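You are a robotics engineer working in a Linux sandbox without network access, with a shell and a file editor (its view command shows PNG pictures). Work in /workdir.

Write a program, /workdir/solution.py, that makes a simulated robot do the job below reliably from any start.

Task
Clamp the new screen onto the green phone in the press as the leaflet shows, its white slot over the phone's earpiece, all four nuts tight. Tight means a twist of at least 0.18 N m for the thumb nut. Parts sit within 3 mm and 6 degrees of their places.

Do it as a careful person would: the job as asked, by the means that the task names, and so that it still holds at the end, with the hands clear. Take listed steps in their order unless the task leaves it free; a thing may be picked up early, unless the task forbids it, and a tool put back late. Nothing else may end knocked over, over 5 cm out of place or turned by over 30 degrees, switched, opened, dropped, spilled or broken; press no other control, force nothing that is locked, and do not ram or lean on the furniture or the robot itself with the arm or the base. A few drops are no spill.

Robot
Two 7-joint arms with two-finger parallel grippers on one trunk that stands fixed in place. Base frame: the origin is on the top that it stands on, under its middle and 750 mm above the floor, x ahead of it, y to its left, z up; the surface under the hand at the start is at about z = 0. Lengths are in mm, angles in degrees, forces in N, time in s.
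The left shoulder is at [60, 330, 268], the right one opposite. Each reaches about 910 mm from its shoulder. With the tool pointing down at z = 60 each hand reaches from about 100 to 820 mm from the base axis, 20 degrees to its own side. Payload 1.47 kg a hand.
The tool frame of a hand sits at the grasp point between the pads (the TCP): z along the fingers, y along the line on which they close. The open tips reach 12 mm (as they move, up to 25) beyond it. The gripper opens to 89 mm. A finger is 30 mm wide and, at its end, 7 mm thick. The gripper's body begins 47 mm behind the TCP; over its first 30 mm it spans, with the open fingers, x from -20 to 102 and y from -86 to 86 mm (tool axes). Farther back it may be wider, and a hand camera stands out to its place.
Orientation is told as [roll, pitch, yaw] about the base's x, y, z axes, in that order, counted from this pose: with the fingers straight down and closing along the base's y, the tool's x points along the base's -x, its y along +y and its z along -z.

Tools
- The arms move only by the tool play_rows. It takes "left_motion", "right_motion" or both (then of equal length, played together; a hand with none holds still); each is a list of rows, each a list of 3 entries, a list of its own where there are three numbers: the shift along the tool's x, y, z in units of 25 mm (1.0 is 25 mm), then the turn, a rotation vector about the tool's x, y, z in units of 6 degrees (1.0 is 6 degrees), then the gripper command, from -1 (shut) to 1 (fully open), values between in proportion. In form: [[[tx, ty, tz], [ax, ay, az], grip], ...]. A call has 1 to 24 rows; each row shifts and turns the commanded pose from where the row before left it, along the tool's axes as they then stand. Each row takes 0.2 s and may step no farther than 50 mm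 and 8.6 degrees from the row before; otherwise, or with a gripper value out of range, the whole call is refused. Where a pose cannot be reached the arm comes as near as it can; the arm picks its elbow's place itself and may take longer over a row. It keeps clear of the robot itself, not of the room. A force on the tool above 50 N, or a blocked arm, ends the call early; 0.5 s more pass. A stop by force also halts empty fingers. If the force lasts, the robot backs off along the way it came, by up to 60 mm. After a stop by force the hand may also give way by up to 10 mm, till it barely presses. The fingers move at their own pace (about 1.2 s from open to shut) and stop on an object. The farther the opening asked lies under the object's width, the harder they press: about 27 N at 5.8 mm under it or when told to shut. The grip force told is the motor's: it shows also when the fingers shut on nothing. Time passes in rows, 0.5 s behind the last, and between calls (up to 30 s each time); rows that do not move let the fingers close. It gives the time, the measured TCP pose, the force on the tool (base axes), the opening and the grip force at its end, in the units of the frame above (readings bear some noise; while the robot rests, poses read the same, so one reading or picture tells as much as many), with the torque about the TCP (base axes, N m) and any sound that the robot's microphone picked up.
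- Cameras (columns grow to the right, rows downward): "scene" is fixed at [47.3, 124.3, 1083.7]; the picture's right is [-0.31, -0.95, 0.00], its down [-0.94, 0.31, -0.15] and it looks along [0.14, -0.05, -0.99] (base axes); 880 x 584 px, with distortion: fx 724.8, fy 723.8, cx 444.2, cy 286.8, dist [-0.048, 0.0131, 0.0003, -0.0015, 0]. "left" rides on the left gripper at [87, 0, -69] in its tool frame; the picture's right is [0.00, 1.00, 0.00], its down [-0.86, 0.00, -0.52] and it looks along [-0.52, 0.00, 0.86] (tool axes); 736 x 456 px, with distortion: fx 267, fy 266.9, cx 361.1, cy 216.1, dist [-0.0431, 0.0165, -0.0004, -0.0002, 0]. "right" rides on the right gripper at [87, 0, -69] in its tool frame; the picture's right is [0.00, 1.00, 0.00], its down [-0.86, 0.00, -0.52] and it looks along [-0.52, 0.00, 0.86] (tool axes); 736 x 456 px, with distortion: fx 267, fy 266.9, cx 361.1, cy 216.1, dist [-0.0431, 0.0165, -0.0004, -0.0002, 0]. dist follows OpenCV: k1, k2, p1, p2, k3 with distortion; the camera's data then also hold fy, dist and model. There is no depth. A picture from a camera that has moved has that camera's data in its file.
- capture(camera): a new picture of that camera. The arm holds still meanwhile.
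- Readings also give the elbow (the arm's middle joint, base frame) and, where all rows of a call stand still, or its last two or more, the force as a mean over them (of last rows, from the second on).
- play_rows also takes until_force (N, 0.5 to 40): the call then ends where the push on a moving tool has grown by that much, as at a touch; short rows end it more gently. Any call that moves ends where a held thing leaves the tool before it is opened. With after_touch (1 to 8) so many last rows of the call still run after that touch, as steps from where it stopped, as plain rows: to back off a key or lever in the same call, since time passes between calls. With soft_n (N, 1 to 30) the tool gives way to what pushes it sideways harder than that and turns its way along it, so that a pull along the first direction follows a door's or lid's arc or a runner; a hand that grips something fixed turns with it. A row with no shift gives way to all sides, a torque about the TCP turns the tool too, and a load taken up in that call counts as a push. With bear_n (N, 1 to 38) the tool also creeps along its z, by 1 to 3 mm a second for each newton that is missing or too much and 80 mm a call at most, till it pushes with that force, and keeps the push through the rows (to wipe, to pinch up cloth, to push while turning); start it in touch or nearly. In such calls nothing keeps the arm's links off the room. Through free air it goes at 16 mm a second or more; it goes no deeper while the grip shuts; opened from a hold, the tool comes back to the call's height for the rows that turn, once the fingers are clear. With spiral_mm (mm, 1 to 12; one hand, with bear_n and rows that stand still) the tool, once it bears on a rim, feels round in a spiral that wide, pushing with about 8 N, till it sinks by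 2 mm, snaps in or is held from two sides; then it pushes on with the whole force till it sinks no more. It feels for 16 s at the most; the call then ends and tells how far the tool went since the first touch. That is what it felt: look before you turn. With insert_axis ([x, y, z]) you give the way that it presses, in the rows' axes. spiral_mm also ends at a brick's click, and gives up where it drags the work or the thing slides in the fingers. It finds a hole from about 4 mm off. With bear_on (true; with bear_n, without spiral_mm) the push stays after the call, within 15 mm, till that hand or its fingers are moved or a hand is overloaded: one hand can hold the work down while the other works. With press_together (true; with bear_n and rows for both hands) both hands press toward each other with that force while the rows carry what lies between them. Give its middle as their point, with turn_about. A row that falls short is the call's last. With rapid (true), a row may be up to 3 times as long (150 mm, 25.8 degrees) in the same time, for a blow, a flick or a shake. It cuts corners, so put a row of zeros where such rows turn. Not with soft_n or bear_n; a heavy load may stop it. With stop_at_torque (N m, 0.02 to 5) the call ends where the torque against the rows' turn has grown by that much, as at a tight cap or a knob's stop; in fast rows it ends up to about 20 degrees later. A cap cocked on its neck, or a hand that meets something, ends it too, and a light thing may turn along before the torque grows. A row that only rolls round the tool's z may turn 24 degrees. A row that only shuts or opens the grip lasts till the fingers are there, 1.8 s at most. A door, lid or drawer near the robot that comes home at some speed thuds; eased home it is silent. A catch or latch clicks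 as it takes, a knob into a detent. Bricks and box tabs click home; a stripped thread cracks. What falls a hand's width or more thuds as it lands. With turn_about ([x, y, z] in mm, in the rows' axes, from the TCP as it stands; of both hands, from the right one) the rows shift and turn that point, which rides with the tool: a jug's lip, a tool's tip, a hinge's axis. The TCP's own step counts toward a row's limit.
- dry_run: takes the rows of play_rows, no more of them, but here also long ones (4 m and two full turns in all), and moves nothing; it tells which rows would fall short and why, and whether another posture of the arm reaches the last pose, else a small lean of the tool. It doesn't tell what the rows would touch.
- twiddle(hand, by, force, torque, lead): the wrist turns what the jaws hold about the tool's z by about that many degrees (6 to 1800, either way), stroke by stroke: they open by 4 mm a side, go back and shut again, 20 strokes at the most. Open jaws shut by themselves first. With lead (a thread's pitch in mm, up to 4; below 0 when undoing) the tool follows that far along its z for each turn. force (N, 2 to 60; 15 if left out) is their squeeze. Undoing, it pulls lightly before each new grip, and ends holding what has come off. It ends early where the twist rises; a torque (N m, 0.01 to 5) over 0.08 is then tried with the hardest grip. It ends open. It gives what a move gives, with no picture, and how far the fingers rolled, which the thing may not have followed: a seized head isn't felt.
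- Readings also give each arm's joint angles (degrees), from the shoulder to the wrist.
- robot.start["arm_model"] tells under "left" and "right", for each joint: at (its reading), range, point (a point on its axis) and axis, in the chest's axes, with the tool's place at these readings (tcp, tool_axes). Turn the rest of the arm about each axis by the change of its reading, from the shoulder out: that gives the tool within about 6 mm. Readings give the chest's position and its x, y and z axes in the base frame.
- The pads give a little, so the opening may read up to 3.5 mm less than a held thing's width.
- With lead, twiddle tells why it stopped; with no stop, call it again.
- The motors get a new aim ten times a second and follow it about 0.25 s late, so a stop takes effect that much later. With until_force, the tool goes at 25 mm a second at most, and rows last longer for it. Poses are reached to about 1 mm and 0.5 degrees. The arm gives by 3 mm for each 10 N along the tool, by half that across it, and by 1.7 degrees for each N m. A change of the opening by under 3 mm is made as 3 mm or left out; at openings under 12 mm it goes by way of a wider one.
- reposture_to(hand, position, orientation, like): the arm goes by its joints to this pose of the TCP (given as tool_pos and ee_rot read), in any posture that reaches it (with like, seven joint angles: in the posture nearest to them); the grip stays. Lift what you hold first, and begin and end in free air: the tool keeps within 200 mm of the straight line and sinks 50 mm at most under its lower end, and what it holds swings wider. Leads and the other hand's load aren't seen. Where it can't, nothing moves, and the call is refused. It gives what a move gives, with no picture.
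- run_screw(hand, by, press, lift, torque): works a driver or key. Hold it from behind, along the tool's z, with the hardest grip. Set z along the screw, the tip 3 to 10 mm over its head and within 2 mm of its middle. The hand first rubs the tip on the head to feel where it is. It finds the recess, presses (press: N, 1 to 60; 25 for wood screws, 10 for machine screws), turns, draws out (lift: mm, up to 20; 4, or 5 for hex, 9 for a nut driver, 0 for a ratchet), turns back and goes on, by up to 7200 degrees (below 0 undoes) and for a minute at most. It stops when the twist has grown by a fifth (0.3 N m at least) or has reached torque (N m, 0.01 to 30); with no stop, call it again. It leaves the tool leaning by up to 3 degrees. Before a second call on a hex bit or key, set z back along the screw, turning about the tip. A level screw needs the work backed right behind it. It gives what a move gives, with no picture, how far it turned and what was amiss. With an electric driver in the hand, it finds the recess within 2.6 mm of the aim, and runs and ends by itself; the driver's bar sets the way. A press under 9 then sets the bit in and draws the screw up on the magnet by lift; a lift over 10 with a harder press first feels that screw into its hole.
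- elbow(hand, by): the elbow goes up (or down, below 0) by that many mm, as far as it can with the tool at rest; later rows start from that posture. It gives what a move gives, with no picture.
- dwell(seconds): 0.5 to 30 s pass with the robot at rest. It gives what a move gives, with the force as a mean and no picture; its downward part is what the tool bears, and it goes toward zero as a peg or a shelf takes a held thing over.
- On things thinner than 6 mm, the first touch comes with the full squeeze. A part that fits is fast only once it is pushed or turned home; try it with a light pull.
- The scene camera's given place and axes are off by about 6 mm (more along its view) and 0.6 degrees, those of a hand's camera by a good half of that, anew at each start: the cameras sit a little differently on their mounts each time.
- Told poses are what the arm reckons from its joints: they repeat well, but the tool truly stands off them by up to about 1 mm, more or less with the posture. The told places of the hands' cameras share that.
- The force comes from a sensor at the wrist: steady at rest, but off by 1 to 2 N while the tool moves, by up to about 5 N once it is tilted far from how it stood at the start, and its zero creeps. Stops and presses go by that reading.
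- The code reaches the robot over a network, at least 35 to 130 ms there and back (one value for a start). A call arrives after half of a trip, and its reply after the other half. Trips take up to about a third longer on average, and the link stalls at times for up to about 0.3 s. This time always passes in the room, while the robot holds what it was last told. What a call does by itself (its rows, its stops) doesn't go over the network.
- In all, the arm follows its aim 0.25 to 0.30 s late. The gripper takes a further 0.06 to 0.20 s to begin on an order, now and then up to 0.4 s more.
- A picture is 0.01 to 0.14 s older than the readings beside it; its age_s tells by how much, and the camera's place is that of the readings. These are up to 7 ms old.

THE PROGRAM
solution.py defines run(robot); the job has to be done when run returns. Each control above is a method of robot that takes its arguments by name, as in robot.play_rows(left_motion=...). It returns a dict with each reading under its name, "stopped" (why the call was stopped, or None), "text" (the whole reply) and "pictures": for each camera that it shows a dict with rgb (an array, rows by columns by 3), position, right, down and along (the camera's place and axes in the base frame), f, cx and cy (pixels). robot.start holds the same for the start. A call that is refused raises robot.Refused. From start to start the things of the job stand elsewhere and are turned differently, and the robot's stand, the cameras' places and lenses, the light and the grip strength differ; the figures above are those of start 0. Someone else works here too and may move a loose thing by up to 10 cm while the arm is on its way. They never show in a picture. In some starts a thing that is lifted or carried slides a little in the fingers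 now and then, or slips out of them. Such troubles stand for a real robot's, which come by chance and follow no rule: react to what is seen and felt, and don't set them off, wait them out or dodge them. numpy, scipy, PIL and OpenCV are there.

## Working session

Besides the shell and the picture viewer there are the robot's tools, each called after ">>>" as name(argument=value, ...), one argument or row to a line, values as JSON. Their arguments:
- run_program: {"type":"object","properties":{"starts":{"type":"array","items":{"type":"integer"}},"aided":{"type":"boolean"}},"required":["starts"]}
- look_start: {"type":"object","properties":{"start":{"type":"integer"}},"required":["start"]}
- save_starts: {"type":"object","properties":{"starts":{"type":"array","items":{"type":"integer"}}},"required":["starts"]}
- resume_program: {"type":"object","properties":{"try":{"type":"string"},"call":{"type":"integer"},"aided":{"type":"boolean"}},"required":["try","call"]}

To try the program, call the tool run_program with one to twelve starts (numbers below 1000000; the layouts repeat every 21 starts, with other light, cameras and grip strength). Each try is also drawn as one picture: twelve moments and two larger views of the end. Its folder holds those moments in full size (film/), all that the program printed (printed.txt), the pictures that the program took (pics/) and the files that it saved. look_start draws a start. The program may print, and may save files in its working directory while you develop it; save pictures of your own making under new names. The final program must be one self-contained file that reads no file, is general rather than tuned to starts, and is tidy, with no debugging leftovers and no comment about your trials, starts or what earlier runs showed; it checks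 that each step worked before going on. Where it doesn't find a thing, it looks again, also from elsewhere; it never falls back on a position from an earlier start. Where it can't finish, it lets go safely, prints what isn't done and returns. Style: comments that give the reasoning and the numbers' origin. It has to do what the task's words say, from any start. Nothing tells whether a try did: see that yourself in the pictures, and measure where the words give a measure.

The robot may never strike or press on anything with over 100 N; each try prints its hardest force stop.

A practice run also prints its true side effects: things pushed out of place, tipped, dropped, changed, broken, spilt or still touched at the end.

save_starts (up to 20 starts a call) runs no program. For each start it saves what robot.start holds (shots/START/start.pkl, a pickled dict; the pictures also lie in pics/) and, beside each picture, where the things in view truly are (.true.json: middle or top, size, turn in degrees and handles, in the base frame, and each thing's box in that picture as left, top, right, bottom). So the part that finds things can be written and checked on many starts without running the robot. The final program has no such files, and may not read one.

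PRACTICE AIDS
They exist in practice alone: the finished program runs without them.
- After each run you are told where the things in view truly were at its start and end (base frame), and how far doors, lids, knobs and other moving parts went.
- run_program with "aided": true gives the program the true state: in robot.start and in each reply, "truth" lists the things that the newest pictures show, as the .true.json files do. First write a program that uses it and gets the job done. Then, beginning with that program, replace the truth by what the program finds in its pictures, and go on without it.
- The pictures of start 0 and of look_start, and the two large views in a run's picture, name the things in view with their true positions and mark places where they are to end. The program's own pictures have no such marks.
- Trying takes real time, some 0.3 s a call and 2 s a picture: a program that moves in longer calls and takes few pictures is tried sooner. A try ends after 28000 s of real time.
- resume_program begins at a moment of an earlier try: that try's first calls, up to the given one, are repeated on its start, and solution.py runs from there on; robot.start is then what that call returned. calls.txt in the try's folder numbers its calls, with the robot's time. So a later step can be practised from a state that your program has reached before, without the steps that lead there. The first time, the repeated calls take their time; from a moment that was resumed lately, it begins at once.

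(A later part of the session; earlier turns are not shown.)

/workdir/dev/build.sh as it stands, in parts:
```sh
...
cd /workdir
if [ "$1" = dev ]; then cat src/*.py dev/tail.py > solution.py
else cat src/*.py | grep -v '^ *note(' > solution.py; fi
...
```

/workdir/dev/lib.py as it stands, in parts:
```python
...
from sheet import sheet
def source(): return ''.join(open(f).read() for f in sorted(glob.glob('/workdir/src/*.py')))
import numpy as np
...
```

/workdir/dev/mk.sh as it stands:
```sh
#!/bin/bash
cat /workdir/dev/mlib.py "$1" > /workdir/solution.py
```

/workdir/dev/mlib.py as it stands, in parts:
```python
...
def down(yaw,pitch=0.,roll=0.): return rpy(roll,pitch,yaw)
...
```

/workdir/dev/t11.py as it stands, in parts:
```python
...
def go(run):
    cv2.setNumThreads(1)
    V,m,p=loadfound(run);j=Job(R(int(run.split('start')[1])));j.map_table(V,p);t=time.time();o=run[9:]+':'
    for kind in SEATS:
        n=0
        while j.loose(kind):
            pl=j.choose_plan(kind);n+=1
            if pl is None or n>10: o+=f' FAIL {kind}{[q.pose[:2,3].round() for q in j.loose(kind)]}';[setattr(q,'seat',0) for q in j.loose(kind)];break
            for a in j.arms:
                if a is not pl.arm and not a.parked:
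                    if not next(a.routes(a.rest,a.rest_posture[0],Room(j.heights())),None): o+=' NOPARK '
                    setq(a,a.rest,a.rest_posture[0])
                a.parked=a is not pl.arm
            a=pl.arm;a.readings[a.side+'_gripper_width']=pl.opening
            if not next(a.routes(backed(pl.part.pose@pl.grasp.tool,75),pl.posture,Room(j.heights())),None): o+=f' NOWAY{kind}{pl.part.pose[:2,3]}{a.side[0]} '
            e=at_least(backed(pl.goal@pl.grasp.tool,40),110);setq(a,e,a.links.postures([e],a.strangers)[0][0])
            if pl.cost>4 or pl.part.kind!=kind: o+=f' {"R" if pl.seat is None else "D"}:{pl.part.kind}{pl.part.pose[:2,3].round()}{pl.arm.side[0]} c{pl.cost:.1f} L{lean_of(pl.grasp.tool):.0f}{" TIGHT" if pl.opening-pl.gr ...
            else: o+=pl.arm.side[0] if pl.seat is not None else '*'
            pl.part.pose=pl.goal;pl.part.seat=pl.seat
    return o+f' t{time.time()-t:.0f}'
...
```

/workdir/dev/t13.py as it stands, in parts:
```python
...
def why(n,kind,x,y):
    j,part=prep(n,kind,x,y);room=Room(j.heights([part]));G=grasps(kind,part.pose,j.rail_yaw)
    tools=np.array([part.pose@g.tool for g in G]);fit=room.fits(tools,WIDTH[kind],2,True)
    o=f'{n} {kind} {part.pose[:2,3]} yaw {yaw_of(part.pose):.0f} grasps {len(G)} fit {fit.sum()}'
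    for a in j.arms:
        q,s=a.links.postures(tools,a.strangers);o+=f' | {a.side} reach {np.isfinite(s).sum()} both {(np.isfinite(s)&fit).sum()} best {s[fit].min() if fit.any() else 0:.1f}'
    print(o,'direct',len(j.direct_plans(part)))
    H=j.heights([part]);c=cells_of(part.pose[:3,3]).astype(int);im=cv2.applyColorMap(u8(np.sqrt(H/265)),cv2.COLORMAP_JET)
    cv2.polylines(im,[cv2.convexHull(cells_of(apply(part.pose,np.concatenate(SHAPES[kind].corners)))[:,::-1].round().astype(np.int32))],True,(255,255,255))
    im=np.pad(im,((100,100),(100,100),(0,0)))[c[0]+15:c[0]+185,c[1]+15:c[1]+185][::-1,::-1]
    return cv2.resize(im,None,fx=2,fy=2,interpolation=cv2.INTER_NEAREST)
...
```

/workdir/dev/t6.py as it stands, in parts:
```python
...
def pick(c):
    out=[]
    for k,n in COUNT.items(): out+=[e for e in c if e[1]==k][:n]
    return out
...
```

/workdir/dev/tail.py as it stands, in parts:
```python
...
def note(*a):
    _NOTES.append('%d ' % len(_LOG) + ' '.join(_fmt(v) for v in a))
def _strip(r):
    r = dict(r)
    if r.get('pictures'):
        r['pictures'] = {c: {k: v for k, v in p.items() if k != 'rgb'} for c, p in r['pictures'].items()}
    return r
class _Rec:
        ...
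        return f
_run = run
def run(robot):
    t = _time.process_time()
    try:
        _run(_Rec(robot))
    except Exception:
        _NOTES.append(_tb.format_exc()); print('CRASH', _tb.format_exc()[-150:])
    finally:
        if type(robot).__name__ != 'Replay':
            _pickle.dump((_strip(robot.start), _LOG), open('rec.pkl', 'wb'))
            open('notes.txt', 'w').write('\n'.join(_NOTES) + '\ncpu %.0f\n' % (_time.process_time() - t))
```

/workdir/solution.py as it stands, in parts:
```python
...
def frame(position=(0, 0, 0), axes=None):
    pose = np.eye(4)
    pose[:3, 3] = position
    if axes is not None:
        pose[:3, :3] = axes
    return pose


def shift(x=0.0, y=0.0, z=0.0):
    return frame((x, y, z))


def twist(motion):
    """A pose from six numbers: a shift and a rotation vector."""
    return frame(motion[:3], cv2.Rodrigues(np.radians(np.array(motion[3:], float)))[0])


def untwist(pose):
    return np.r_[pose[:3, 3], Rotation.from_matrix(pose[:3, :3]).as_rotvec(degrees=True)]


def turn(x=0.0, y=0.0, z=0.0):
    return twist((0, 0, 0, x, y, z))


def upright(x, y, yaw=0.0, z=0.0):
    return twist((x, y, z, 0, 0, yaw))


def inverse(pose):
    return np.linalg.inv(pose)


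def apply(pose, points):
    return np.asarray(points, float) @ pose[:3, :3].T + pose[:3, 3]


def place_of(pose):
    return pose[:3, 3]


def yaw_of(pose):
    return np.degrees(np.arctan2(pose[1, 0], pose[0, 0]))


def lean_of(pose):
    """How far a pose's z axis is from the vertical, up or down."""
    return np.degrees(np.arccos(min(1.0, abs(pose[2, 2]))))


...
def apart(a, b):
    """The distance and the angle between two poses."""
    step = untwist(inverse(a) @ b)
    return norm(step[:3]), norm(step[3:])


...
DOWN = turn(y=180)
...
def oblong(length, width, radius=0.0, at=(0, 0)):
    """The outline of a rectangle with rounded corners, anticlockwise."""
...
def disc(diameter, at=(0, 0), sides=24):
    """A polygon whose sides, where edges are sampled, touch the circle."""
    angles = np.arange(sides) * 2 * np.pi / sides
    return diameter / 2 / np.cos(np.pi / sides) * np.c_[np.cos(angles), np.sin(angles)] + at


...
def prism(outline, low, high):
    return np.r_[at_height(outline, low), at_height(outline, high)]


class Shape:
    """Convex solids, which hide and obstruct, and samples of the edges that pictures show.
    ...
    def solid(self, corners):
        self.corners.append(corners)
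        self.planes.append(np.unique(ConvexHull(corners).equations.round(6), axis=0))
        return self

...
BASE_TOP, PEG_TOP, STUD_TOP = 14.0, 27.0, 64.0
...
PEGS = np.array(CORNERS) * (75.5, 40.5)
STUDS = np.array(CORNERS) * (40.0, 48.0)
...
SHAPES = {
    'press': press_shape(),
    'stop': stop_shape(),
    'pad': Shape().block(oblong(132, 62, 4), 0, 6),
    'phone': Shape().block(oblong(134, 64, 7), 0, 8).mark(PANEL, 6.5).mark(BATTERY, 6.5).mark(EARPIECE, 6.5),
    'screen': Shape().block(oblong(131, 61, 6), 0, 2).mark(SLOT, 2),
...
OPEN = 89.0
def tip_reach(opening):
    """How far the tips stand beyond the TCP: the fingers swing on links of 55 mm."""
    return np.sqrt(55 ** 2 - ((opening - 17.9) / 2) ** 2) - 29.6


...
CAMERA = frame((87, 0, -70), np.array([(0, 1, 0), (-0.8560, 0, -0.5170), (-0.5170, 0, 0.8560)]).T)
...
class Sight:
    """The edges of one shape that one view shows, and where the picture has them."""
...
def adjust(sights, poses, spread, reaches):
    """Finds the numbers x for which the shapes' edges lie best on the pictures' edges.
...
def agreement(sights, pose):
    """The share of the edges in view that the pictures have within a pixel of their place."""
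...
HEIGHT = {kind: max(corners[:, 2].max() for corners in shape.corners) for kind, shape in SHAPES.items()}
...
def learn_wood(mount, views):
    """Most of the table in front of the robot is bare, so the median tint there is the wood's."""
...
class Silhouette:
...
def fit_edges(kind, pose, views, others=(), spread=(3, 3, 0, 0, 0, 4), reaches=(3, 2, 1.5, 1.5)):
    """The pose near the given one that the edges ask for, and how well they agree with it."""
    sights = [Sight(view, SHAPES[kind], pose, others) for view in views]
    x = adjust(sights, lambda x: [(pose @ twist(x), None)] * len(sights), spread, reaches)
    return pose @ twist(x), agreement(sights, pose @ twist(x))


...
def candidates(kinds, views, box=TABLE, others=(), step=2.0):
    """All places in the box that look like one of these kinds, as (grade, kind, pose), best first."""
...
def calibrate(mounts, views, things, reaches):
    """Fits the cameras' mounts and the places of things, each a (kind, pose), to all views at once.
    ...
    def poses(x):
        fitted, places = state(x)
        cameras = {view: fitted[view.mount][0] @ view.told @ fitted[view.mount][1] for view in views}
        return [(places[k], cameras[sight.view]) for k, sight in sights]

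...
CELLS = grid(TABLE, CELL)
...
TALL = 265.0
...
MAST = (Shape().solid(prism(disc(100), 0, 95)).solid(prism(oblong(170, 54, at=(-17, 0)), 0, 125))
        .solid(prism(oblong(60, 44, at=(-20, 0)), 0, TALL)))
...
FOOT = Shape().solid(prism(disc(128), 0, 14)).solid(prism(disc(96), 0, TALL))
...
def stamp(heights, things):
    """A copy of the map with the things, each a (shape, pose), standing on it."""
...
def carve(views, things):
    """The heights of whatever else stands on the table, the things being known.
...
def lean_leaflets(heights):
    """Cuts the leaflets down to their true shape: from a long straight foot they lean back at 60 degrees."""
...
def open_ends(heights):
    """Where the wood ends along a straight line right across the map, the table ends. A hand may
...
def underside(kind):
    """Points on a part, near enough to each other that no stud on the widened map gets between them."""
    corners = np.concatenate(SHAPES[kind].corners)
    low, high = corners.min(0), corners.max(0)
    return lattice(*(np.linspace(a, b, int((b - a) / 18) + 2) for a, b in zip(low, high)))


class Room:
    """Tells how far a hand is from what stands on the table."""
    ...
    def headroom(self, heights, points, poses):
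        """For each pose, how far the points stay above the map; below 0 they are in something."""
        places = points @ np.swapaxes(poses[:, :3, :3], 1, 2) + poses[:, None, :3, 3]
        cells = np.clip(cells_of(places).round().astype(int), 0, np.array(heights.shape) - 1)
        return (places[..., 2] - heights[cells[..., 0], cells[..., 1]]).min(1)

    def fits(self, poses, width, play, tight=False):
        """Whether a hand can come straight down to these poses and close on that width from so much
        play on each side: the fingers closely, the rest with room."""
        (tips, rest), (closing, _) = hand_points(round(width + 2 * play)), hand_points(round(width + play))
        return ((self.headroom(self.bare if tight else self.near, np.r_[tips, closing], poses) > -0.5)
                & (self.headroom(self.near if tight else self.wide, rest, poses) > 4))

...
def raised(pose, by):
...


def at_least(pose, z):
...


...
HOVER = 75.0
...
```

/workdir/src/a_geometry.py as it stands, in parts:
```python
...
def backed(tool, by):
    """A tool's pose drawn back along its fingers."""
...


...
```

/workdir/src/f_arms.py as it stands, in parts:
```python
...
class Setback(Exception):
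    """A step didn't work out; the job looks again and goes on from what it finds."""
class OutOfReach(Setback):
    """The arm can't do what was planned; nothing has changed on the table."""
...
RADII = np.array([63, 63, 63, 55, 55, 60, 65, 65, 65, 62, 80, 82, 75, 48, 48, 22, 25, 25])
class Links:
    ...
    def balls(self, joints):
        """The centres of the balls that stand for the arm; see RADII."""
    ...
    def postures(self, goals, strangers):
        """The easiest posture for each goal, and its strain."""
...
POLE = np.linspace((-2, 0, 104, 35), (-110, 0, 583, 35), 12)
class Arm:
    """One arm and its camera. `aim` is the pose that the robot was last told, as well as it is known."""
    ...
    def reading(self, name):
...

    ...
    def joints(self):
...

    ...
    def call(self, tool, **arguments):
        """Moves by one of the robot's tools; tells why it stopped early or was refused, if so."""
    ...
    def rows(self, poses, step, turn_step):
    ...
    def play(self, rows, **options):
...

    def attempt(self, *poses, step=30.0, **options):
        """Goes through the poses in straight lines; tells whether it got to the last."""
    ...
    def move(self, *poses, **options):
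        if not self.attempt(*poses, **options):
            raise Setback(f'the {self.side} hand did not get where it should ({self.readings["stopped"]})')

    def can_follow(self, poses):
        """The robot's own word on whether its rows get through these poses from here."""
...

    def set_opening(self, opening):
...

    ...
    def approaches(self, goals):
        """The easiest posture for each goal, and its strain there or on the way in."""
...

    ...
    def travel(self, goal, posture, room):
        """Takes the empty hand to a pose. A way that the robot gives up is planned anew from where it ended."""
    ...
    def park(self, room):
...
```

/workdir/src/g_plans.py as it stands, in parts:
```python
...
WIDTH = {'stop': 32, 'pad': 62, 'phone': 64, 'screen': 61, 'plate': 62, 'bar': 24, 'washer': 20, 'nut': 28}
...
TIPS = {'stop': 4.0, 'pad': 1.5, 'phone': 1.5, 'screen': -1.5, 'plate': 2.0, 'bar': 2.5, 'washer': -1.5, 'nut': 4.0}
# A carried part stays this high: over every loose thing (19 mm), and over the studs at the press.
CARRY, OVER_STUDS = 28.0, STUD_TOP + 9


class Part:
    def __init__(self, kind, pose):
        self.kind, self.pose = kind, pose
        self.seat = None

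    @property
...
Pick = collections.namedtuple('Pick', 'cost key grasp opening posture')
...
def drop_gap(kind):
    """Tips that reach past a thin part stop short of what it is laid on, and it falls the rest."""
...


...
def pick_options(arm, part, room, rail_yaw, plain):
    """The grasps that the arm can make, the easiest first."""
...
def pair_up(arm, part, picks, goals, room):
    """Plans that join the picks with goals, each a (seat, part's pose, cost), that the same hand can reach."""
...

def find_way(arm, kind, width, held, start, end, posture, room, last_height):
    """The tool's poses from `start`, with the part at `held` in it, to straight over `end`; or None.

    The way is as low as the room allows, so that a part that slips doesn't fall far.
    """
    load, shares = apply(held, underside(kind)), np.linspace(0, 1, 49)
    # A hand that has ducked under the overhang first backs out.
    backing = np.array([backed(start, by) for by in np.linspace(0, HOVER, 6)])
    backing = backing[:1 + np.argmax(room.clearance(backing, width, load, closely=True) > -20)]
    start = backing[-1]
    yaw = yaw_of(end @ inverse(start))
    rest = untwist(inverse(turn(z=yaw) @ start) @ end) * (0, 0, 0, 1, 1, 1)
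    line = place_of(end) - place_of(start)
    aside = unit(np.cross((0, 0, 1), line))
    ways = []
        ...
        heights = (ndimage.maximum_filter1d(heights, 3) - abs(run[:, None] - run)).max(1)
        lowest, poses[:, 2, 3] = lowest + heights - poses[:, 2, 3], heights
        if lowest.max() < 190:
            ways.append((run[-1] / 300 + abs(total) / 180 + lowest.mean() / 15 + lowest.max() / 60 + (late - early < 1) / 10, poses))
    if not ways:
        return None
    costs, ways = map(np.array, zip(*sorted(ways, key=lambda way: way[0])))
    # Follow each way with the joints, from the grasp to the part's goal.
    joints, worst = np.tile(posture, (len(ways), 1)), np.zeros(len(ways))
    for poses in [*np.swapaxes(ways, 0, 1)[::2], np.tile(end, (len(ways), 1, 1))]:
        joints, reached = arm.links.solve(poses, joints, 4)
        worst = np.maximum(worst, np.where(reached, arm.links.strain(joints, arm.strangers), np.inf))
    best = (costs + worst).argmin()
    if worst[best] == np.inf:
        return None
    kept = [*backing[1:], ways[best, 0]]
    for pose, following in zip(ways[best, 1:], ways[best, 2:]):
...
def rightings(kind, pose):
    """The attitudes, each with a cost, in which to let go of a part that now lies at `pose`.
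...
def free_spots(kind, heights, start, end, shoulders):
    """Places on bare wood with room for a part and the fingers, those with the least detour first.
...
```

```bash
cd /workdir; cp -r src /tmp/src_old; git init -q 2>/dev/null; cat > .gitignore <<'E'
runs
shots
start*
__pycache__
E
git add -A >/dev/null 2>&1; git -c user.name=a -c user.email=a@b commit -qm "before executor rewrite" 2>&1 | tail -1
rm src/h_job.py src/i_errand.py
cat > src/h_bench.py <<'E'


# --------------------------------------------------------------------------------------
# The bench: what is where, as the hands' cameras show it.
# --------------------------------------------------------------------------------------

KIT = {'press': 1, 'stop': 4, 'pad': 1, 'phone': 1, 'screen': 1, 'plate': 1, 'bar': 2, 'washer': 4, 'nut': 4}
ROUND = range(0, 360, 30)
# The leaflet's steps in their order. Each seat is (x, y, z, the yaws that are right) on the press;
# each z is the one before plus that part's height, the screen lying sunk in the phone's rim.
SEATS = {
    'stop': [(*peg, BASE_TOP, (90 * k,)) for k, peg in enumerate(PEGS)],
    'pad': [(0, 0, BASE_TOP, (0, 180))],
    'phone': [(0, 0, 20.0, (0, 180))],
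    'screen': [(0, 0, 26.0, (0, 180))],
    'plate': [(0, 0, 28.0, (0, 180))],
    'bar': [(x, 0, 38.0, (90, 270)) for x in (40, -40)],
    'washer': [(*stud, 50.0, ROUND) for stud in STUDS],
    'nut': [(*stud, 54.0, ROUND) for stud in STUDS],
}
# Where the cameras look straight down from for a survey, as (x, y, the tool's yaw), 420 mm up.
# Together they show all that the arms reach, most of it from three sides or more.
SURVEY = {'right': ((330, -20, -90), (380, -330, -90), (300, -170, 180), (370, -170, 0)),
          'left': ((330, 20, 90), (380, 330, 90), (300, 560, 180), (330, 200, 180), (370, 500, 0))}


def overhead(x, y, yaw, z):
    """The tool's pose that has its camera look straight down from that place."""
    return upright(x, y, yaw, z) @ DOWN @ turn(y=31) @ shift(*-place_of(CAMERA))


class Bench:
    def __init__(self, robot):
        readings = dict(robot.start)
        self.arms = [Arm(robot, side, readings) for side in ('right', 'left')]
        for arm, other in zip(self.arms, self.arms[::-1]):
            arm.strangers = np.r_[POLE, np.c_[other.links.balls(other.rest_posture)[0], RADII]]
        feet = [(FOOT, shift(*arm.links.shoulder[:2])) for arm in self.arms]
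        self.fixed = self.own_body = stamp(np.zeros(CELLS.shape[:2], np.float32), [(MAST, np.eye(4)), *feet])
        self.parts, self.press, self.supports, self.rail_yaw = [], None, {}, 0.0

    def heights(self, *without):
        return stamp(self.fixed, self.others(*without))

    def room(self, *without):
        return Room(self.heights(*without))

    def others(self, *parts):
        return [part.thing for part in self.parts if part not in parts]

    def seated(self, kind):
        return [part for part in self.parts if part.kind == kind and part.seat is not None]

    def loose(self, kind):
        return [part for part in self.parts if part.kind == kind and part.seat is None]

    def goals(self, kind):
        """The free seats of a kind, as (seat, pose) for every pose in which a part is right there."""
        if kind == 'screen':
            # It goes into the phone's rim; the slot and the earpiece are both at their part's +x end.
            return [(0, raised(phone.pose, SEATS['screen'][0][2] - SEATS['phone'][0][2])) for phone in self.seated('phone')]
        taken = [part.seat for part in self.seated(kind)]
        return [(seat, self.press.pose @ upright(x, y, yaw, z)) for seat, (x, y, z, yaws) in enumerate(SEATS[kind])
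                for yaw in yaws if seat not in taken]

    def use(self, arm):
        """Gets the other arm out of this one's way."""
        for other in self.arms:
            if other is not arm:
                other.park(self.room())

    def survey_views(self):
        room, views = self.room(), []
        for arm in sorted(self.arms, key=lambda arm: arm.parked):
            self.use(arm)
            arm.set_opening(OPEN)
            goals = [overhead(*station, 420) for station in SURVEY[arm.side]]
            for goal, posture in zip(goals, arm.links.postures(goals, arm.strangers)[0]):
                arm.travel(goal, posture, room)
                views.append(arm.look())
        return views

    def first_survey(self):
        for arm in self.arms:
            arm.move(at_least(arm.aim, TALL + 75))
        views, mounts = self.survey_views(), [arm.mount for arm in self.arms]
        for mount in mounts:
            learn_wood(mount, [view for view in views if view.mount is mount])
        # The large parts show even through uncalibrated cameras, and calibrate them for the small ones.
        large = choose(candidates(('press', 'pad', 'phone', 'screen', 'plate', 'bar'), views), KIT)
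        calibrate(mounts, views, large, (8, 6, 4, 3, 2, 1.5))
        self.map_table(views, calibrate(mounts, views, choose(candidates(KIT, views), KIT), (3, 2, 1.5)))

    def survey(self):
        """Finds all anew that isn't on the press."""
        views = self.survey_views()
        self.parts = [part for part in self.parts if part.seat is not None]
        if self.parts:
            self.parts.append(self.press)
        wanted = {kind: count - sum(part.kind == kind for part in self.parts) for kind, count in KIT.items()}
        found = candidates([kind for kind in KIT if wanted[kind]], views, others=self.others())
        self.map_table(views, choose(found, wanted, self.others()))

    def map_table(self, views, found):
        self.parts += [Part(kind, pose) for kind, pose in found]
        note('FOUND', ' '.join('%s(%.0f,%.0f,%.0f)' % (k, *place_of(p)) for k, p in found)[:109], len(found))
        self.press = self.loose('press')[0]
        # The stand and the rail are wood themselves; they are known by what lies on them, and remembered.
        for screen in (part for part in self.loose('screen') if part.pose[2, 3] > 5):
            self.supports['stand'] = Shape().solid(prism(oblong(131, 61), -0.5, 0)), screen.pose
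        washers = np.array([place_of(part.pose) for part in self.loose('washer') if part.pose[2, 3] > 5])
        if len(washers) > 1 and 'rail' not in self.supports:
            along = np.linalg.svd(washers - washers.mean(0))[2][0]
            self.rail_yaw = np.degrees(np.arctan2(along[1], along[0]))
            rail = Shape().solid(prism(oblong(190, 22), 0, 4)).solid(prism(oblong(190, 12), 0, 7))
            self.supports['rail'] = rail, upright(*washers.mean(0)[:2], self.rail_yaw)
        others = open_ends(lean_leaflets(carve(views, self.others())))
        self.fixed = stamp(np.where(self.own_body > 0, self.own_body, others), self.supports.values())

    def follow(self, part, view):
        """Measures a part anew in a close view, and makes sure that it is still there."""
        pose, agree = fit_edges(part.kind, part.pose, [view], self.others(part),
                                (2, 2, 0, 0, 0, 0 if part.kind in ('nut', 'washer') else 3), (6, 4, 3, 2, 1.5, 1.5))
        note('follow', untwist(inverse(part.pose) @ pose), agree)
        if agree < 0.3 or apart(pose, part.pose)[0] > 6:
            raise Setback(f'the {part.kind} is not where it was')
        part.pose = pose

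    def follow_press(self, view):
        """Measures the press anew, by its own edges and by those of the stops, which sit on it without play."""
        before = self.press.pose
        level = upright(*before[:2, 3], yaw_of(before))
        members = [(part, inverse(before) @ part.pose) for part in (self.press, *self.seated('stop'))]
        sights = [Sight(view, SHAPES[part.kind], level @ place, self.others(part)) for part, place in members]
        pose = level @ twist(adjust(sights, lambda x: [(level @ twist(x) @ place, None) for _, place in members],
                                    (2, 2, 0.7, 0, 0, 1.5), (4, 3, 2, 1.5, 1.5)))
        agree = np.average([agreement([sight], pose @ place) for sight, (_, place) in zip(sights, members)],
                           weights=[len(sight.points) + 1e-6 for sight in sights])
        note('press', untwist(inverse(before) @ pose), pose[2, 3], agree)
        if agree < 0.12:
            raise Setback('the press is not where it was')
        for part in self.parts:
            if part is self.press or part.seat is not None:
                part.pose = pose @ inverse(before) @ part.pose
E
cat > src/i_planner.py <<'E'


class Planner:
    """Chooses the next part's trip: right to its seat, or by way of the table where no hand can make that."""

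    def __init__(self, bench):
        self.bench, self.spoilt = bench, set()

    def direct_plans(self, part, pose=None):
        """The plans that take a part, from where it is or from `pose`, right to a seat."""
        bench, trial = self.bench, part if pose is None else Part(part.kind, pose)
        room, goals = bench.room(part), [(seat, pose, 0) for seat, pose in bench.goals(part.kind)]
        return [plan for arm in bench.arms
                for plan in pair_up(arm, trial, pick_options(arm, trial, room, bench.rail_yaw, plain=True), goals, room)]

    def way_for(self, plan):
        return find_way(plan, self.bench.room(plan.part))

    def first_workable(self, plans, limit=np.inf, also=lambda plan: True):
        plans = sorted((plan for plan in plans if plan.key not in self.spoilt), key=lambda plan: plan.cost)
        return next((plan for plan in plans[:16] if plan.cost < limit and also(plan) and self.way_for(plan)), None)

    def table_plans(self, part, picks, away_from=()):
        """For one free spot after the other, the plans that lay the part down there."""
        bench = self.bench
        heights = stamp(bench.heights(part), away_from)
        room, shoulders = Room(heights), [arm.links.shoulder for arm in bench.arms]
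        for x, y in itertools.islice(free_spots(part.kind, heights, part.pose, bench.press.pose, shoulders), 16):
            goals = [(None, upright(x, y, yaw) @ tilt, cost) for tilt, cost in rightings(part.kind, part.pose) for yaw in ROUND]
            free = room.headroom(room.wide, underside(part.kind) * (1, 1, 0), np.array([goal[1] for goal in goals])) > -1
            yield [plan for arm in picks for plan in pair_up(arm, part, picks[arm], list(itertools.compress(goals, free)), room)]

    def any_picks(self, part, room):
        return {arm: [pick for pick in pick_options(arm, part, room, self.bench.rail_yaw, plain=False)
                      if pick.key not in self.spoilt][:8] for arm in self.bench.arms}

    def relay_plan(self, part, limit, away_from=()):
        """A plan that lays a part down where a hand can take it on to its seat at less than that cost."""
        @functools.lru_cache(maxsize=None)
        def leads_on(x, y, yaw):
            return any(onward.cost < limit for onward in self.direct_plans(part, upright(x, y, yaw)))

        def useful(plan):
            return limit == np.inf or lean_of(plan.goal) > 1 or leads_on(*plan.goal[:2, 3], round(yaw_of(plan.goal)))
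        picks = {arm: [pick for pick in picks if pick.cost < limit + 1]
                 for arm, picks in self.any_picks(part, self.bench.room(part)).items()}
        found = (self.first_workable(plans, limit + 2, useful) for plans in self.table_plans(part, picks, away_from))
        return next(filter(None, found), None) if any(picks.values()) else None

    def clearing_plan(self, part):
        """A plan that moves a neighbour without which a part could be grasped."""
        for other in self.bench.parts:
            # The screen and the washers are thin, and better left on their stand and their rail.
            if (other is not part and other.seat is None and other.kind not in ('press', 'screen', 'washer')
                    and apart(other.pose, part.pose)[0] < 160):
                if any(pick.cost < 7 for picks in self.any_picks(part, self.bench.room(part, other)).values() for pick in picks):
                    plan = self.relay_plan(other, np.inf, [(Shape().solid(prism(disc(220), 0, 1)), part.pose)])
                    if plan:
                        return plan
        return None

    def choose(self, kind):
        """The easiest way to get on with that kind. Costs under 4 are those of relaxed postures with room to spare."""
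        parts = self.bench.loose(kind)
        direct = [plan for part in parts for plan in self.direct_plans(part)]
        for limit in (4, 7, 12):
            plans = itertools.chain((self.first_workable(direct, limit),),
                                    (self.relay_plan(part, limit - 0.5) for part in parts if part.relays < 2 or limit == 12),
                                    (self.clearing_plan(part) for part in parts if limit == 7 and not direct))
            plan = next(filter(None, plans), None)
            if plan:
                return plan
        return self.first_workable(direct)
E
cat > src/j_errand.py <<'E'


# --------------------------------------------------------------------------------------
# One part's trip.
# --------------------------------------------------------------------------------------

class Errand:
    """Fetches a part by a plan and sets it down. `held` is the part's pose in the tool frame."""

    def __init__(self, planner, plan):
        self.planner, self.bench, self.plan = planner, planner.bench, plan
        self.arm, self.part, self.kind, self.width = plan.arm, plan.part, plan.part.kind, plan.grasp.width
        self.held = inverse(plan.grasp.tool)

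    @property
    def in_hand(self):
        """The pads give, so a part reads up to 3.5 mm narrow; empty fingers go on to 8 mm under it."""
        return -4.5 < self.arm.opening - self.width < 2.5 and self.arm.asked < self.width

    @property
    def goal(self):
        """The plan's goal, as the press was last seen."""
        if self.plan.seat is None:
            return self.plan.goal
        return min((pose for seat, pose in self.bench.goals(self.kind) if seat == self.plan.seat),
                   key=lambda pose: apart(pose, self.plan.goal)[1])

    def tool_for(self, pose, lift=0.0):
        return raised(pose, lift) @ inverse(self.held)

    def height_left(self):
        return (self.arm.pose @ self.held)[2, 3] - self.goal[2, 3]

    def way(self, posture):
        grasp = self.plan.grasp._replace(tool=inverse(self.held))
        return self.planner.way_for(self.plan._replace(grasp=grasp, posture=posture, goal=self.goal))

    def fetch(self):
        bench, arm, part = self.bench, self.arm, self.part
        bench.use(arm)
        arm.set_opening(self.plan.opening)
        arm.travel(backed(self.tool_for(part.pose), HOVER), self.plan.posture, bench.room())
        bench.follow(part, arm.look())
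        way = self.way(self.plan.posture)
        if way is None or not arm.can_follow([self.tool_for(part.pose), *way, self.tool_for(self.goal)]):
            raise OutOfReach(f'the {arm.side} arm could not carry the {self.kind} that way')
        arm.move(backed(self.tool_for(part.pose), 24))
        bench.follow(part, arm.look())
        arm.move(self.tool_for(part.pose), step=4, until_force=6)
        arm.set_opening(self.width - 8)
        note('grip', arm.opening - self.width, arm.reading('wrist_force'))
        if not self.in_hand:
            raise Setback(f'the fingers did not get hold of the {self.kind}')
        # Closing has pushed the part to the middle, so its place in the hand is measured now.
        view = arm.look()
        part.pose = shift(*(view.tool[:3, 1] * -(inverse(view.tool) @ part.pose @ self.plan.grasp.tool)[1, 3])) @ part.pose
        bench.follow(part, view)
        self.held = inverse(view.tool) @ part.pose

    def look(self):
        """Measures the part in the fingers, and the press under it."""
        if not self.in_hand:
            raise Setback(f'the {self.kind} slipped out of the fingers')
        view = self.arm.look()
        self.part.pose = view.tool @ self.held
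        pose, agree = fit_edges(self.kind, self.part.pose, [view], (), (1, 1, 1, 2, 2, 1))
        note('held', untwist(inverse(view.tool) @ pose @ inverse(self.held)), agree)
        if agree < 0.2:
            raise Setback(f'the {self.kind} has slid in the fingers')
        if self.plan.seat is not None:
            self.bench.follow_press(view)

    def carry(self):
        self.part.pose = self.arm.aim @ self.held
        way = self.way(self.arm.joints)
        if way is None:
            raise Setback(f'there is no way to carry the {self.kind}')
        self.arm.move(*way)
        self.look()

    def lower(self, force):
        """Goes down to the goal, or till the part or the fingers touch; tells how much height is left."""
        self.arm.attempt(self.tool_for(self.goal, drop_gap(self.kind) or -1.5), step=3, until_force=force)
        note('down', untwist(inverse(self.goal) @ self.arm.pose @ self.held), self.arm.reading('wrist_force'), self.arm.readings['stopped'])
        if not self.in_hand:
            raise Setback(f'the {self.kind} slipped out of the fingers')
        return self.height_left()

    def insert(self):
        """Brings the part down over its peg or studs, or in between the stops."""
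        arm, kind = self.arm, self.kind
        entry = ENTRY[kind] - SEATS[kind][0][2]
        arm.move(self.tool_for(self.goal, entry + 5), step=15)
        self.look()
        note('miss', untwist(inverse(self.goal) @ self.part.pose))
        arm.move(self.tool_for(self.goal, entry + 1.5))
        # A nut goes down only as far as its thread; anything else is caught once it is 3 mm past the entry.
        caught = THREAD + 2 if kind == 'nut' else drop_gap(kind) + 2.5
        for force in (5, 10, 15):
            if self.lower(force) < caught:
                return
            if kind in ('stop', 'bar', 'washer', 'nut') and self.height_left() > entry - 3:
                arm.play(arm.rows([arm.aim] * 2, 1, 1), bear_n=8, spiral_mm=3)
                arm.aim = arm.pose
                note('spiral', untwist(inverse(self.goal) @ arm.pose @ self.held), arm.readings['stopped'])
                if self.height_left() < caught:
                    return
        if self.height_left() > entry - 4:
            raise Setback(f'the {kind} does not go down into its place')

    def withdraw(self):
        self.arm.set_opening(self.width + 10)
        self.arm.move(backed(self.arm.aim, HOVER))

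    def set_down(self):
        bench, arm, part = self.bench, self.arm, self.part
        if self.plan.seat is None:
            self.lower(4)
            part.relays += 1
        else:
            self.insert()
        part.pose = self.goal
        if self.kind == 'nut' and self.plan.seat is not None:
            part.pose = raised(part.pose, THREAD - twiddle(arm, 1800, 0.06) * PITCH / 360)
        self.withdraw()
        view = arm.look()
        part.seat = self.plan.seat
        if part.seat is not None:
            bench.follow_press(view)
        pose, agree = fit_edges(self.kind, part.pose, [view], bench.others(part), (1, 1, 1, 1, 1, 2))
        note('placed', untwist(inverse(part.pose) @ pose), agree)
        if self.kind != 'stop':
            bench.follow(part, view) if agree > 0.4 else None
        if self.kind == 'screen' and part.seat is not None:
            settle_screen(bench, arm, part)

    def abandon(self):
        """Lays a part that is still held on the table, lets go and gets the hand clear."""
        planner, arm, part = self.planner, self.arm, self.part
        arm.aim = arm.pose
        if self.in_hand:
            arm.attempt(raised(arm.aim, max(OVER_STUDS - (arm.aim @ self.held)[2, 3], 0)))
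            part.pose = arm.aim @ self.held
            picks = {arm: [Pick(0, None, self.plan.grasp._replace(tool=inverse(self.held)), self.width, arm.joints)]}
            plan = next(filter(None, map(planner.first_workable, planner.table_plans(part, picks))), None)
            note('LAY DOWN', plan and place_of(plan.goal))
            if plan:
                self.plan = plan
                arm.attempt(*planner.way_for(plan))
                arm.attempt(self.tool_for(plan.goal, -2), step=4, until_force=4)
        arm.set_opening(max(arm.asked, self.width + 10))
        arm.attempt(backed(arm.aim, HOVER))
E
cat > src/k_job.py <<'E'


# --------------------------------------------------------------------------------------
# The screen, the nuts, and the job as a whole.
# --------------------------------------------------------------------------------------

def settle_screen(bench, arm, screen):
    """The phone's rim leaves the screen half a millimetre a side, so it often lands with an edge on
    the rim. The fingertips bear lightly on it and rub it round in small circles till it has dropped in."""
    goal = raised(bench.seated('phone')[0].pose, HEIGHT['phone'])
    arm.set_opening(30)
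    on_glass = min((goal @ turn(z=yaw) @ DOWN @ shift(z=-tip_reach(30)) for yaw in (0, 180)), key=lambda pose: apart(pose, arm.aim)[1])
    arm.move(raised(on_glass, 5))
    arm.play(arm.rows([arm.aim] * 6, 1, 1), bear_n=3)
    arm.aim = arm.pose
    note('touch', untwist(inverse(on_glass) @ arm.pose), arm.reading('wrist_force'), arm.readings['stopped'])
    for _ in range(2):
        middle = arm.aim
        arm.play(arm.rows([middle @ shift(*at) for at in (*disc(6, sides=10), *disc(6, sides=10), (0, 0), (0, 0), (0, 0))], 4, 1), bear_n=3)
        arm.aim = arm.pose
        note('rubbed', untwist(inverse(on_glass) @ arm.pose), arm.reading('wrist_force'), arm.readings['stopped'])
        arm.robot.capture(camera=arm.side)
    arm.move(backed(arm.aim, HOVER))
    view = arm.look()
    bench.follow_press(view)
    pose, agree = fit_edges('screen', raised(goal, -2), [view], bench.others(screen), (1, 1, 1, 1, 1, 2))
    note('settled', untwist(inverse(raised(goal, -2)) @ pose), agree)


def twiddle(arm, most, torque):
    """Turns a nut down till its twist reaches the torque, or by `most` degrees; tells how far the fingers rolled."""
    rolled = 0.0
    for _ in range(4):
        stopped = arm.call('twiddle', hand=arm.side, by=max(most - rolled, 10), lead=PITCH, torque=torque)
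        rolled += arm.readings['fingers rolled']
        note('twiddle', arm.readings['fingers rolled'], arm.pose[2, 3] - tip_reach(28), stopped)
        if stopped or rolled > most - 30:
            break
    arm.aim, arm.asked = arm.pose, arm.opening
    return rolled


def tighten(bench, nut):
    tools = np.array([nut.pose @ upright(0, 0, yaw, TIPS['nut'] + 1.5) @ DOWN @ shift(z=-tip_reach(WIDTH['nut'])) for yaw in ROUND])
    tools = tools[bench.room(nut).fits(tools, WIDTH['nut'], 6, tight=True)]
    _, _, arm, tool, posture = min((strain + 2 * arm.parked + abs(posture[6] - arm.joints[6]) / 300, k, arm, tool, posture)
                                   for arm in bench.arms for k, (tool, posture, strain) in enumerate(zip(tools, *arm.approaches(tools))))
    tool = inverse(nut.pose) @ tool
    bench.use(arm)
    arm.set_opening(WIDTH['nut'] + 12)
    arm.travel(backed(nut.pose @ tool, 40), posture, bench.room())
    view = arm.look()
    bench.follow_press(view)
    pose, agree = fit_edges('nut', nut.pose, [view], bench.others(nut), (0.3, 0.3, 3, 0, 0, 0), (6, 4, 3, 2, 1.5, 1.5))
    note('NUT', nut.seat, untwist(inverse(nut.pose) @ pose), pose[2, 3], agree)
    arm.move(nut.pose @ tool, step=5, until_force=6)
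    rolled = twiddle(arm, 1440, 0.25)
    nut.pose = raised(nut.pose, max(-rolled * PITCH / 360, SEATS['nut'][0][2] - nut.pose[2, 3]))
    arm.move(backed(arm.aim, 40))
    arm.look()


def run(robot):
    bench = Bench(robot)
    bench.first_survey()
    assemble(bench)


def assemble(bench):
    planner, setbacks = Planner(bench), 0
    for kind in SEATS:
        while len(bench.seated(kind)) < KIT[kind]:
            note('SNAP', snap(bench))
            plan = planner.choose(kind)
            if plan is None or setbacks >= 8:
                note('NO PLAN', kind)
                return
            note('PLAN', plan.part.kind, plan.arm.side, place_of(plan.part.pose), plan.seat, plan.cost, plan.posture)
            errand = Errand(planner, plan)
            try:
                errand.fetch()
                errand.carry()
                errand.set_down()
            except OutOfReach as setback:
                note('SETBACK', setback)
                planner.spoilt.add(plan.key)
                setbacks += 0.3
            except Setback as setback:
                note('SETBACK', setback)
                setbacks += 1
                errand.abandon()
                errand.arm.look()
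                note('SNAP', snap(bench))
                bench.survey()
    note('SNAP', snap(bench))
    for _ in range(2):
        for nut in sorted(bench.seated('nut'), key=lambda nut: (nut.seat % 2, nut.seat)):
            tighten(bench, nut)
    for arm in bench.arms:
        arm.park(bench.room())
    note('DONE')
E
python3 - <<'E'
p='src/g_plans.py';s=open(p).read()
s=s.replace('''# A carried part stays this high: over every loose thing (19 mm), and over the studs at the press.
CARRY, OVER_STUDS = 28.0, STUD_TOP + 9
''','''# A carried part stays this high: over every loose thing (19 mm), and over the studs at the press.
CARRY, OVER_STUDS = 28.0, STUD_TOP + 9
# The height at which a part that comes down first meets the press: a peg, the stops or the studs.
ENTRY = {'stop': PEG_TOP, **dict.fromkeys(('pad', 'phone', 'screen', 'plate'), BASE_TOP + HEIGHT['stop']),
         **dict.fromkeys(('bar', 'washer', 'nut'), STUD_TOP)}
# The studs are M8, and a nut that is set on one stands this far over its seat.
PITCH, THREAD = 1.25, 8.5
''')
s=s.replace('''        self.seat = None
''','''        self.seat, self.relays = None, 0
''')
s=s.replace('''def find_way(arm, kind, width, held, start, end, posture, room, last_height):
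    """The tool's poses from `start`, with the part at `held` in it, to straight over `end`; or None.
''','''def find_way(plan, room):
    """The tool's poses from a plan's grasp to straight over its goal; or None.
''')
s=s.replace('''    load, shares = apply(held, underside(kind)), np.linspace(0, 1, 49)
''','''    arm, width, start, end = plan.arm, plan.grasp.width, plan.part.pose @ plan.grasp.tool, plan.goal @ plan.grasp.tool
    load, shares = apply(inverse(plan.grasp.tool), underside(plan.part.kind)), np.linspace(0, 1, 49)
    last_height = CARRY if plan.seat is None else ENTRY[plan.part.kind] + 9
''')
s=s.replace('joints, worst = np.tile(posture,','joints, worst = np.tile(plan.posture,')
open(p,'w').write(s)
p='src/f_arms.py';s=open(p).read()
s=s.replace('''        if not self.attempt(*poses, **options):
            raise''','''        # After a call that has pressed on something, the robot's aim may lie off its pose; one miss shows by how much.
        if not (self.attempt(*poses, **options) or not self.readings['stopped'] and self.attempt(poses[-1], **options)):
            raise''')
open(p,'w').write(s)
p='dev/tail.py';s=open(p).read()
s=s.replace('''_run = run
''','''_SNAPS = {}
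def snap(b):
    _SNAPS[len(_LOG) + _BASE] = _pickle.dumps(dict(
        readings=_strip(b.arms[0].readings), fixed=__import__('zlib').compress(b.fixed.astype(np.float16).tobytes()), rail_yaw=b.rail_yaw,
        parts=[dict(vars(p)) for p in b.parts], supports={k: (v[0].corners, v[1]) for k, v in b.supports.items()},
        arms=[dict(mount=dict(vars(a.mount)), skew=a.skew, asked=a.asked, aim=a.aim, parked=a.parked) for a in b.arms]))
    return len(_LOG) + _BASE
def unsnap(robot, data):
    d = _pickle.loads(data)
    robot.start = {**d['readings'], **{k: v for k, v in robot.start.items() if k != 'pictures'}}
    b = Bench(robot)
    b.fixed = np.frombuffer(__import__('zlib').decompress(d['fixed']), np.float16).astype(np.float32).reshape(b.fixed.shape)
    b.rail_yaw = d['rail_yaw']
    for v in d['parts']:
        b.parts.append(Part(v['kind'], v['pose'])); vars(b.parts[-1]).update(v)
    b.press = b.loose('press')[0]
    for k, (cs, pose) in d['supports'].items():
        b.supports[k] = (functools.reduce(Shape.solid, cs, Shape()), pose)
    for a, v in zip(b.arms, d['arms']):
        vars(a.mount).update(v.pop('mount')); vars(a).update(v)
    return b
_BASE, _DATA = 0, None
#RESUME
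_run = run
''')
s=s.replace('''        _run(_Rec(robot))
''','''        _run(_Rec(robot)) if _DATA is None else resumed(unsnap(_Rec(robot), __import__('base64').b64decode(_DATA)))
''')
s=s.replace('''            open('notes.txt', 'w')''','''            _pickle.dump(_SNAPS, open('snaps.pkl', 'wb'))
            open('notes.txt', 'w')''')
s=s.replace("_NOTES.append('%d ' % len(_LOG)","_NOTES.append('%d ' % (len(_LOG) + _BASE)")
open(p,'w').write(s)
E
cat > dev/resume.py <<'E'
# resume.py RUN_startS CALL [exp.py] : builds solution.py that goes on from that snapshot (exp.py defines resumed(bench))
import sys,pickle,base64,glob
S=pickle.load(open(f'/workdir/runs/{sys.argv[1]}/snaps.pkl','rb'));n=int(sys.argv[2])
exp=open(sys.argv[3]).read() if len(sys.argv)>3 else 'def resumed(bench):\n    assemble(bench)\n'
src=''.join(open(f).read() for f in sorted(glob.glob('/workdir/src/*.py')))
open('/workdir/solution.py','w').write(src+open('/workdir/dev/tail.py').read().replace('#RESUME',f'_BASE, _DATA = {n}, {base64.b64encode(S[n])!r}\n'+exp))
E
sed -i 's/j=Job(R(int(run.split(.start.)\[1\])));j.map_table(V,p)/&;P=Planner(j)/; s/j=Job(/j=Bench(/; s/j.choose_plan(/P.choose(/' dev/t11.py dev/t13.py; sed -i 's/j.heights(\[part\])/j.heights(part)/g; s/j.direct_plans/Planner(j).direct_plans/' dev/t13.py
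dev/build.sh dev; python3 -m pyflakes solution.py 2>&1 | head; cd dev; OMP_NUM_THREADS=1 python3 t11.py 0 17
```

```text
bash: line 146: git: command not found
1939 solution.py
python3.13: No module named pyflakes
21:rlr*rr*lllllllllllll t16
17:r*r*r R:stop[42 227]l c5.4 L30 q57 ll*llllrrrrrrrrr t18
```

>>> run_program(
  starts=[105,116,121,106],
  aided=true,
)

```text
start 105: the program ran to its end; ended at 1006 s after 546 calls; force stops 1, the hardest at 50 N; side effects: none; picture: runs/025_start105/film.png
truly, at the start (base frame, mm): press base middle [397.0, 226.0, 32.0], turned -5.0 degrees; corner stop middle [88.0, 110.0, 10.0], turned 123.0 degrees; corner stop middle [187.0, 290.0, 10.0], turned -121.0 degrees; corner stop middle [317.0, 479.0, 10.0], turned -166.0 degrees; corner stop middle [203.0, 222.0, 10.0], turned -112.0 degrees; silicone pad middle [440.0, 57.0, 3.0], turned -71.0 degrees; screenless phone middle [202.0, 449.0, 4.0], turned -115.0 degrees; new screen middle [354.0, 380.0, 13.0], turned -90.0 degrees; press plate middle [504.0, 427.0, 5.0], turned 178.0 degrees; clamp bar middle [287.0, 52.0, 6.0], turned 159.0 degrees; clamp bar middle [160.0, -99.0, 6.0], turned 131.0 degrees; thick washer middle [242.0, -97.0, 12.0], turned -90.0 degrees; thick washer middle [292.0, -97.0, 12.0], turned -90.0 degrees; thick washer middle [342.0, -97.0, 12.0], turned -90.0 degrees; thick washer middle [392.0, -97.0, 12.0], turned -90.0 degrees; thumb nut middle [451.0, -81.0, 8.0], turned 16.0 degrees
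truly, at the end (base frame, mm): press base middle [396.0, 225.0, 32.0], turned -4.0 degrees; corner stop middle [327.0, 198.0, 24.0], turned 175.0 degrees; corner stop middle [466.0, 252.0, 24.0], turned -4.0 degrees; corner stop middle [332.0, 262.0, 24.0], turned 86.0 degrees; corner stop middle [461.0, 187.0, 24.0], turned -96.0 degrees; screenless phone middle [397.0, 225.0, 24.0], turned 176.0 degrees; press plate middle [398.0, 225.0, 33.0], turned 175.0 degrees; clamp bar middle [356.0, 229.0, 44.0], turned 176.0 degrees; clamp bar middle [436.0, 222.0, 44.0], turned 175.0 degrees; thick washer middle [360.0, 276.0, 52.0], turned -31.0 degrees; thick washer middle [352.0, 180.0, 53.0], turned -55.0 degrees; thick washer middle [465.0, 183.0, 35.0], turned -162.0 degrees; thumb nut middle [432.0, 174.0, 63.0], turned 43.0 degrees; thumb nut middle [188.0, -211.0, 8.0], turned 48.0 degrees; thumb nut middle [353.0, 180.0, 64.0], turned -29.0 degrees; thumb nut middle [440.0, 270.0, 63.0], turned -164.0 degrees

start 116: the program ran to its end; ended at 1386 s after 483 calls; force stops 0; side effects: none; picture: runs/025_start116/film.png
truly, at the start (base frame, mm): press base middle [321.0, 64.0, 32.0], turned 14.0 degrees; corner stop middle [248.0, -67.0, 10.0], turned -123.0 degrees; corner stop middle [136.0, -9.0, 10.0], turned 113.0 degrees; corner stop middle [161.0, -69.0, 10.0], turned -117.0 degrees; corner stop middle [136.0, 143.0, 10.0], turned 122.0 degrees; silicone pad middle [465.0, -142.0, 3.0], turned -93.0 degrees; screenless phone middle [187.0, 267.0, 4.0], turned -83.0 degrees; new screen middle [354.0, 280.0, 13.0], turned -90.0 degrees; press plate middle [458.0, 409.0, 5.0], turned -81.0 degrees; clamp bar middle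 [83.0, -153.0, 6.0], turned 105.0 degrees; clamp bar middle [344.0, -141.0, 6.0], turned -81.0 degrees; thick washer middle [242.0, -197.0, 12.0], turned -90.0 degrees; thick washer middle [292.0, -197.0, 12.0], turned -90.0 degrees; thick washer middle [342.0, -197.0, 12.0], turned -90.0 degrees; thick washer middle [392.0, -197.0, 12.0], turned -90.0 degrees; thumb nut middle [151.0, 60.0, 8.0], turned 49.0 degrees
truly, at the end (base frame, mm): press base middle [320.0, 64.0, 32.0], turned 13.0 degrees; corner stop middle [262.0, 17.0, 24.0], turned -167.0 degrees; corner stop middle [378.0, 112.0, 24.0], turned 14.0 degrees; corner stop middle [393.0, 49.0, 24.0], turned -77.0 degrees; corner stop middle [247.0, 81.0, 24.0], turned 105.0 degrees; silicone pad middle [319.0, 65.0, 16.0], turned 13.0 degrees; screenless phone middle [320.0, 65.0, 23.0], turned -167.0 degrees; press plate middle [320.0, 64.0, 33.0], turned -167.0 degrees; clamp bar middle [282.0, 54.0, 44.0], turned -167.0 degrees; clamp bar middle [359.0, 74.0, 44.0], turned 13.0 degrees; thick washer middle [347.0, 120.0, 52.0], turned -50.0 degrees; thick washer middle [270.0, 101.0, 52.0], turned -76.0 degrees; thumb nut middle [292.0, 8.0, 62.0], turned -16.0 degrees; thumb nut middle [370.0, 27.0, 62.0], turned 82.0 degrees; thumb nut middle [270.0, 102.0, 62.0], turned 116.0 degrees; thumb nut middle [348.0, 120.0, 62.0], turned -146.0 degrees

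start 121: the program ran to its end; ended at 1481 s after 521 calls; force stops 0; side effects: none; picture: runs/025_start121/film.png
truly, at the start (base frame, mm): press base middle [397.0, 264.0, 32.0], turned -100.0 degrees; corner stop middle [101.0, 85.0, 10.0], turned 142.0 degrees; corner stop middle [325.0, -70.0, 10.0], turned -10.0 degrees; corner stop middle [281.0, 311.0, 10.0], turned 113.0 degrees; corner stop middle [150.0, 259.0, 10.0], turned 79.0 degrees; silicone pad middle [467.0, 70.0, 3.0], turned -90.0 degrees; screenless phone middle [155.0, 507.0, 4.0], turned -172.0 degrees; new screen middle [354.0, 480.0, 13.0], turned -90.0 degrees; press plate middle [490.0, 574.0, 5.0], turned 44.0 degrees; clamp bar middle [287.0, 109.0, 6.0], turned -86.0 degrees; clamp bar middle [293.0, 54.0, 6.0], turned 96.0 degrees; thick washer middle [242.0, 3.0, 12.0], turned -90.0 degrees; thick washer middle [302.0, 4.0, 12.0], turned -89.0 degrees; thick washer middle [342.0, 3.0, 12.0], turned -90.0 degrees; thick washer middle [392.0, 3.0, 12.0], turned -90.0 degrees; thumb nut middle [545.0, -42.0, 8.0], turned -28.0 degrees
truly, at the end (base frame, mm): press base middle [397.0, 264.0, 32.0], turned -100.0 degrees; corner stop middle [440.0, 325.0, 24.0], turned -10.0 degrees; corner stop middle [417.0, 192.0, 24.0], turned -100.0 degrees; corner stop middle [353.0, 203.0, 24.0], turned 170.0 degrees; corner stop middle [377.0, 336.0, 24.0], turned 82.0 degrees; silicone pad middle [397.0, 264.0, 16.0], turned -100.0 degrees; screenless phone middle [397.0, 265.0, 23.0], turned -100.0 degrees; press plate middle [397.0, 264.0, 33.0], turned 80.0 degrees; clamp bar middle [388.0, 224.0, 44.0], turned -100.0 degrees; clamp bar middle [404.0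, 303.0, 44.0], turned 79.0 degrees; thick washer middle [357.0, 311.0, 52.0], turned -55.0 degrees; thick washer middle [451.0, 294.0, 52.0], turned -41.0 degrees; thick washer middle [343.0, 233.0, 52.0], turned -74.0 degrees; thick washer middle [437.0, 217.0, 52.0], turned -71.0 degrees; thumb nut middle [437.0, 216.0, 62.0], turned -71.0 degrees; thumb nut middle [342.0, 233.0, 62.0], turned -168.0 degrees

start 106: the program ran to its end; ended at 1552 s after 618 calls; force stops 0; side effects: none; picture: runs/025_start106/film.png
truly, at the start (base frame, mm): press base middle [345.0, 363.0, 32.0], turned 140.0 degrees; corner stop middle [435.0, 65.0, 10.0], turned -86.0 degrees; corner stop middle [303.0, 169.0, 10.0], turned -65.0 degrees; corner stop middle [181.0, 451.0, 10.0], turned 180.0 degrees; corner stop middle [174.0, 385.0, 10.0], turned -38.0 degrees; silicone pad middle [462.0, 165.0, 3.0], turned -88.0 degrees; screenless phone middle [159.0, 569.0, 4.0], turned -176.0 degrees; new screen middle [354.0, 580.0, 13.0], turned -90.0 degrees; press plate middle [440.0, 581.0, 5.0], turned -111.0 degrees; clamp bar middle [337.0, 225.0, 6.0], turned -90.0 degrees; clamp bar middle [68.0, 203.0, 6.0], turned -108.0 degrees; thick washer middle [242.0, 103.0, 12.0], turned -90.0 degrees; thick washer middle [306.0, 103.0, 12.0], turned -92.0 degrees; thick washer middle [342.0, 103.0, 12.0], turned -90.0 degrees; thick washer middle [392.0, 103.0, 12.0], turned -90.0 degrees; thumb nut middle [82.0, 62.0, 8.0], turned 100.0 degrees
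truly, at the end (base frame, mm): press base middle [345.0, 363.0, 32.0], turned 140.0 degrees; corner stop middle [418.0, 345.0, 24.0], turned -39.0 degrees; corner stop middle [376.0, 295.0, 24.0], turned -131.0 degrees; corner stop middle [272.0, 381.0, 24.0], turned 141.0 degrees; corner stop middle [313.0, 431.0, 24.0], turned 51.0 degrees; silicone pad middle [345.0, 365.0, 16.0], turned -40.0 degrees; screenless phone middle [344.0, 363.0, 23.0], turned 141.0 degrees; new screen middle [344.0, 363.0, 27.0], turned 141.0 degrees; press plate middle [346.0, 362.0, 33.0], turned 141.0 degrees; clamp bar middle [374.0, 338.0, 44.0], turned -40.0 degrees; clamp bar middle [315.0, 388.0, 44.0], turned -40.0 degrees; thick washer middle [283.0, 351.0, 51.0], turned -70.0 degrees; thick washer middle [345.0, 425.0, 52.0], turned -45.0 degrees; thumb nut middle [283.0, 351.0, 61.0], turned 87.0 degrees; thumb nut middle [345.0, 425.0, 62.0], turned 82.0 degrees; thumb nut middle [345.0, 300.0, 61.0], turned -52.0 degrees
```

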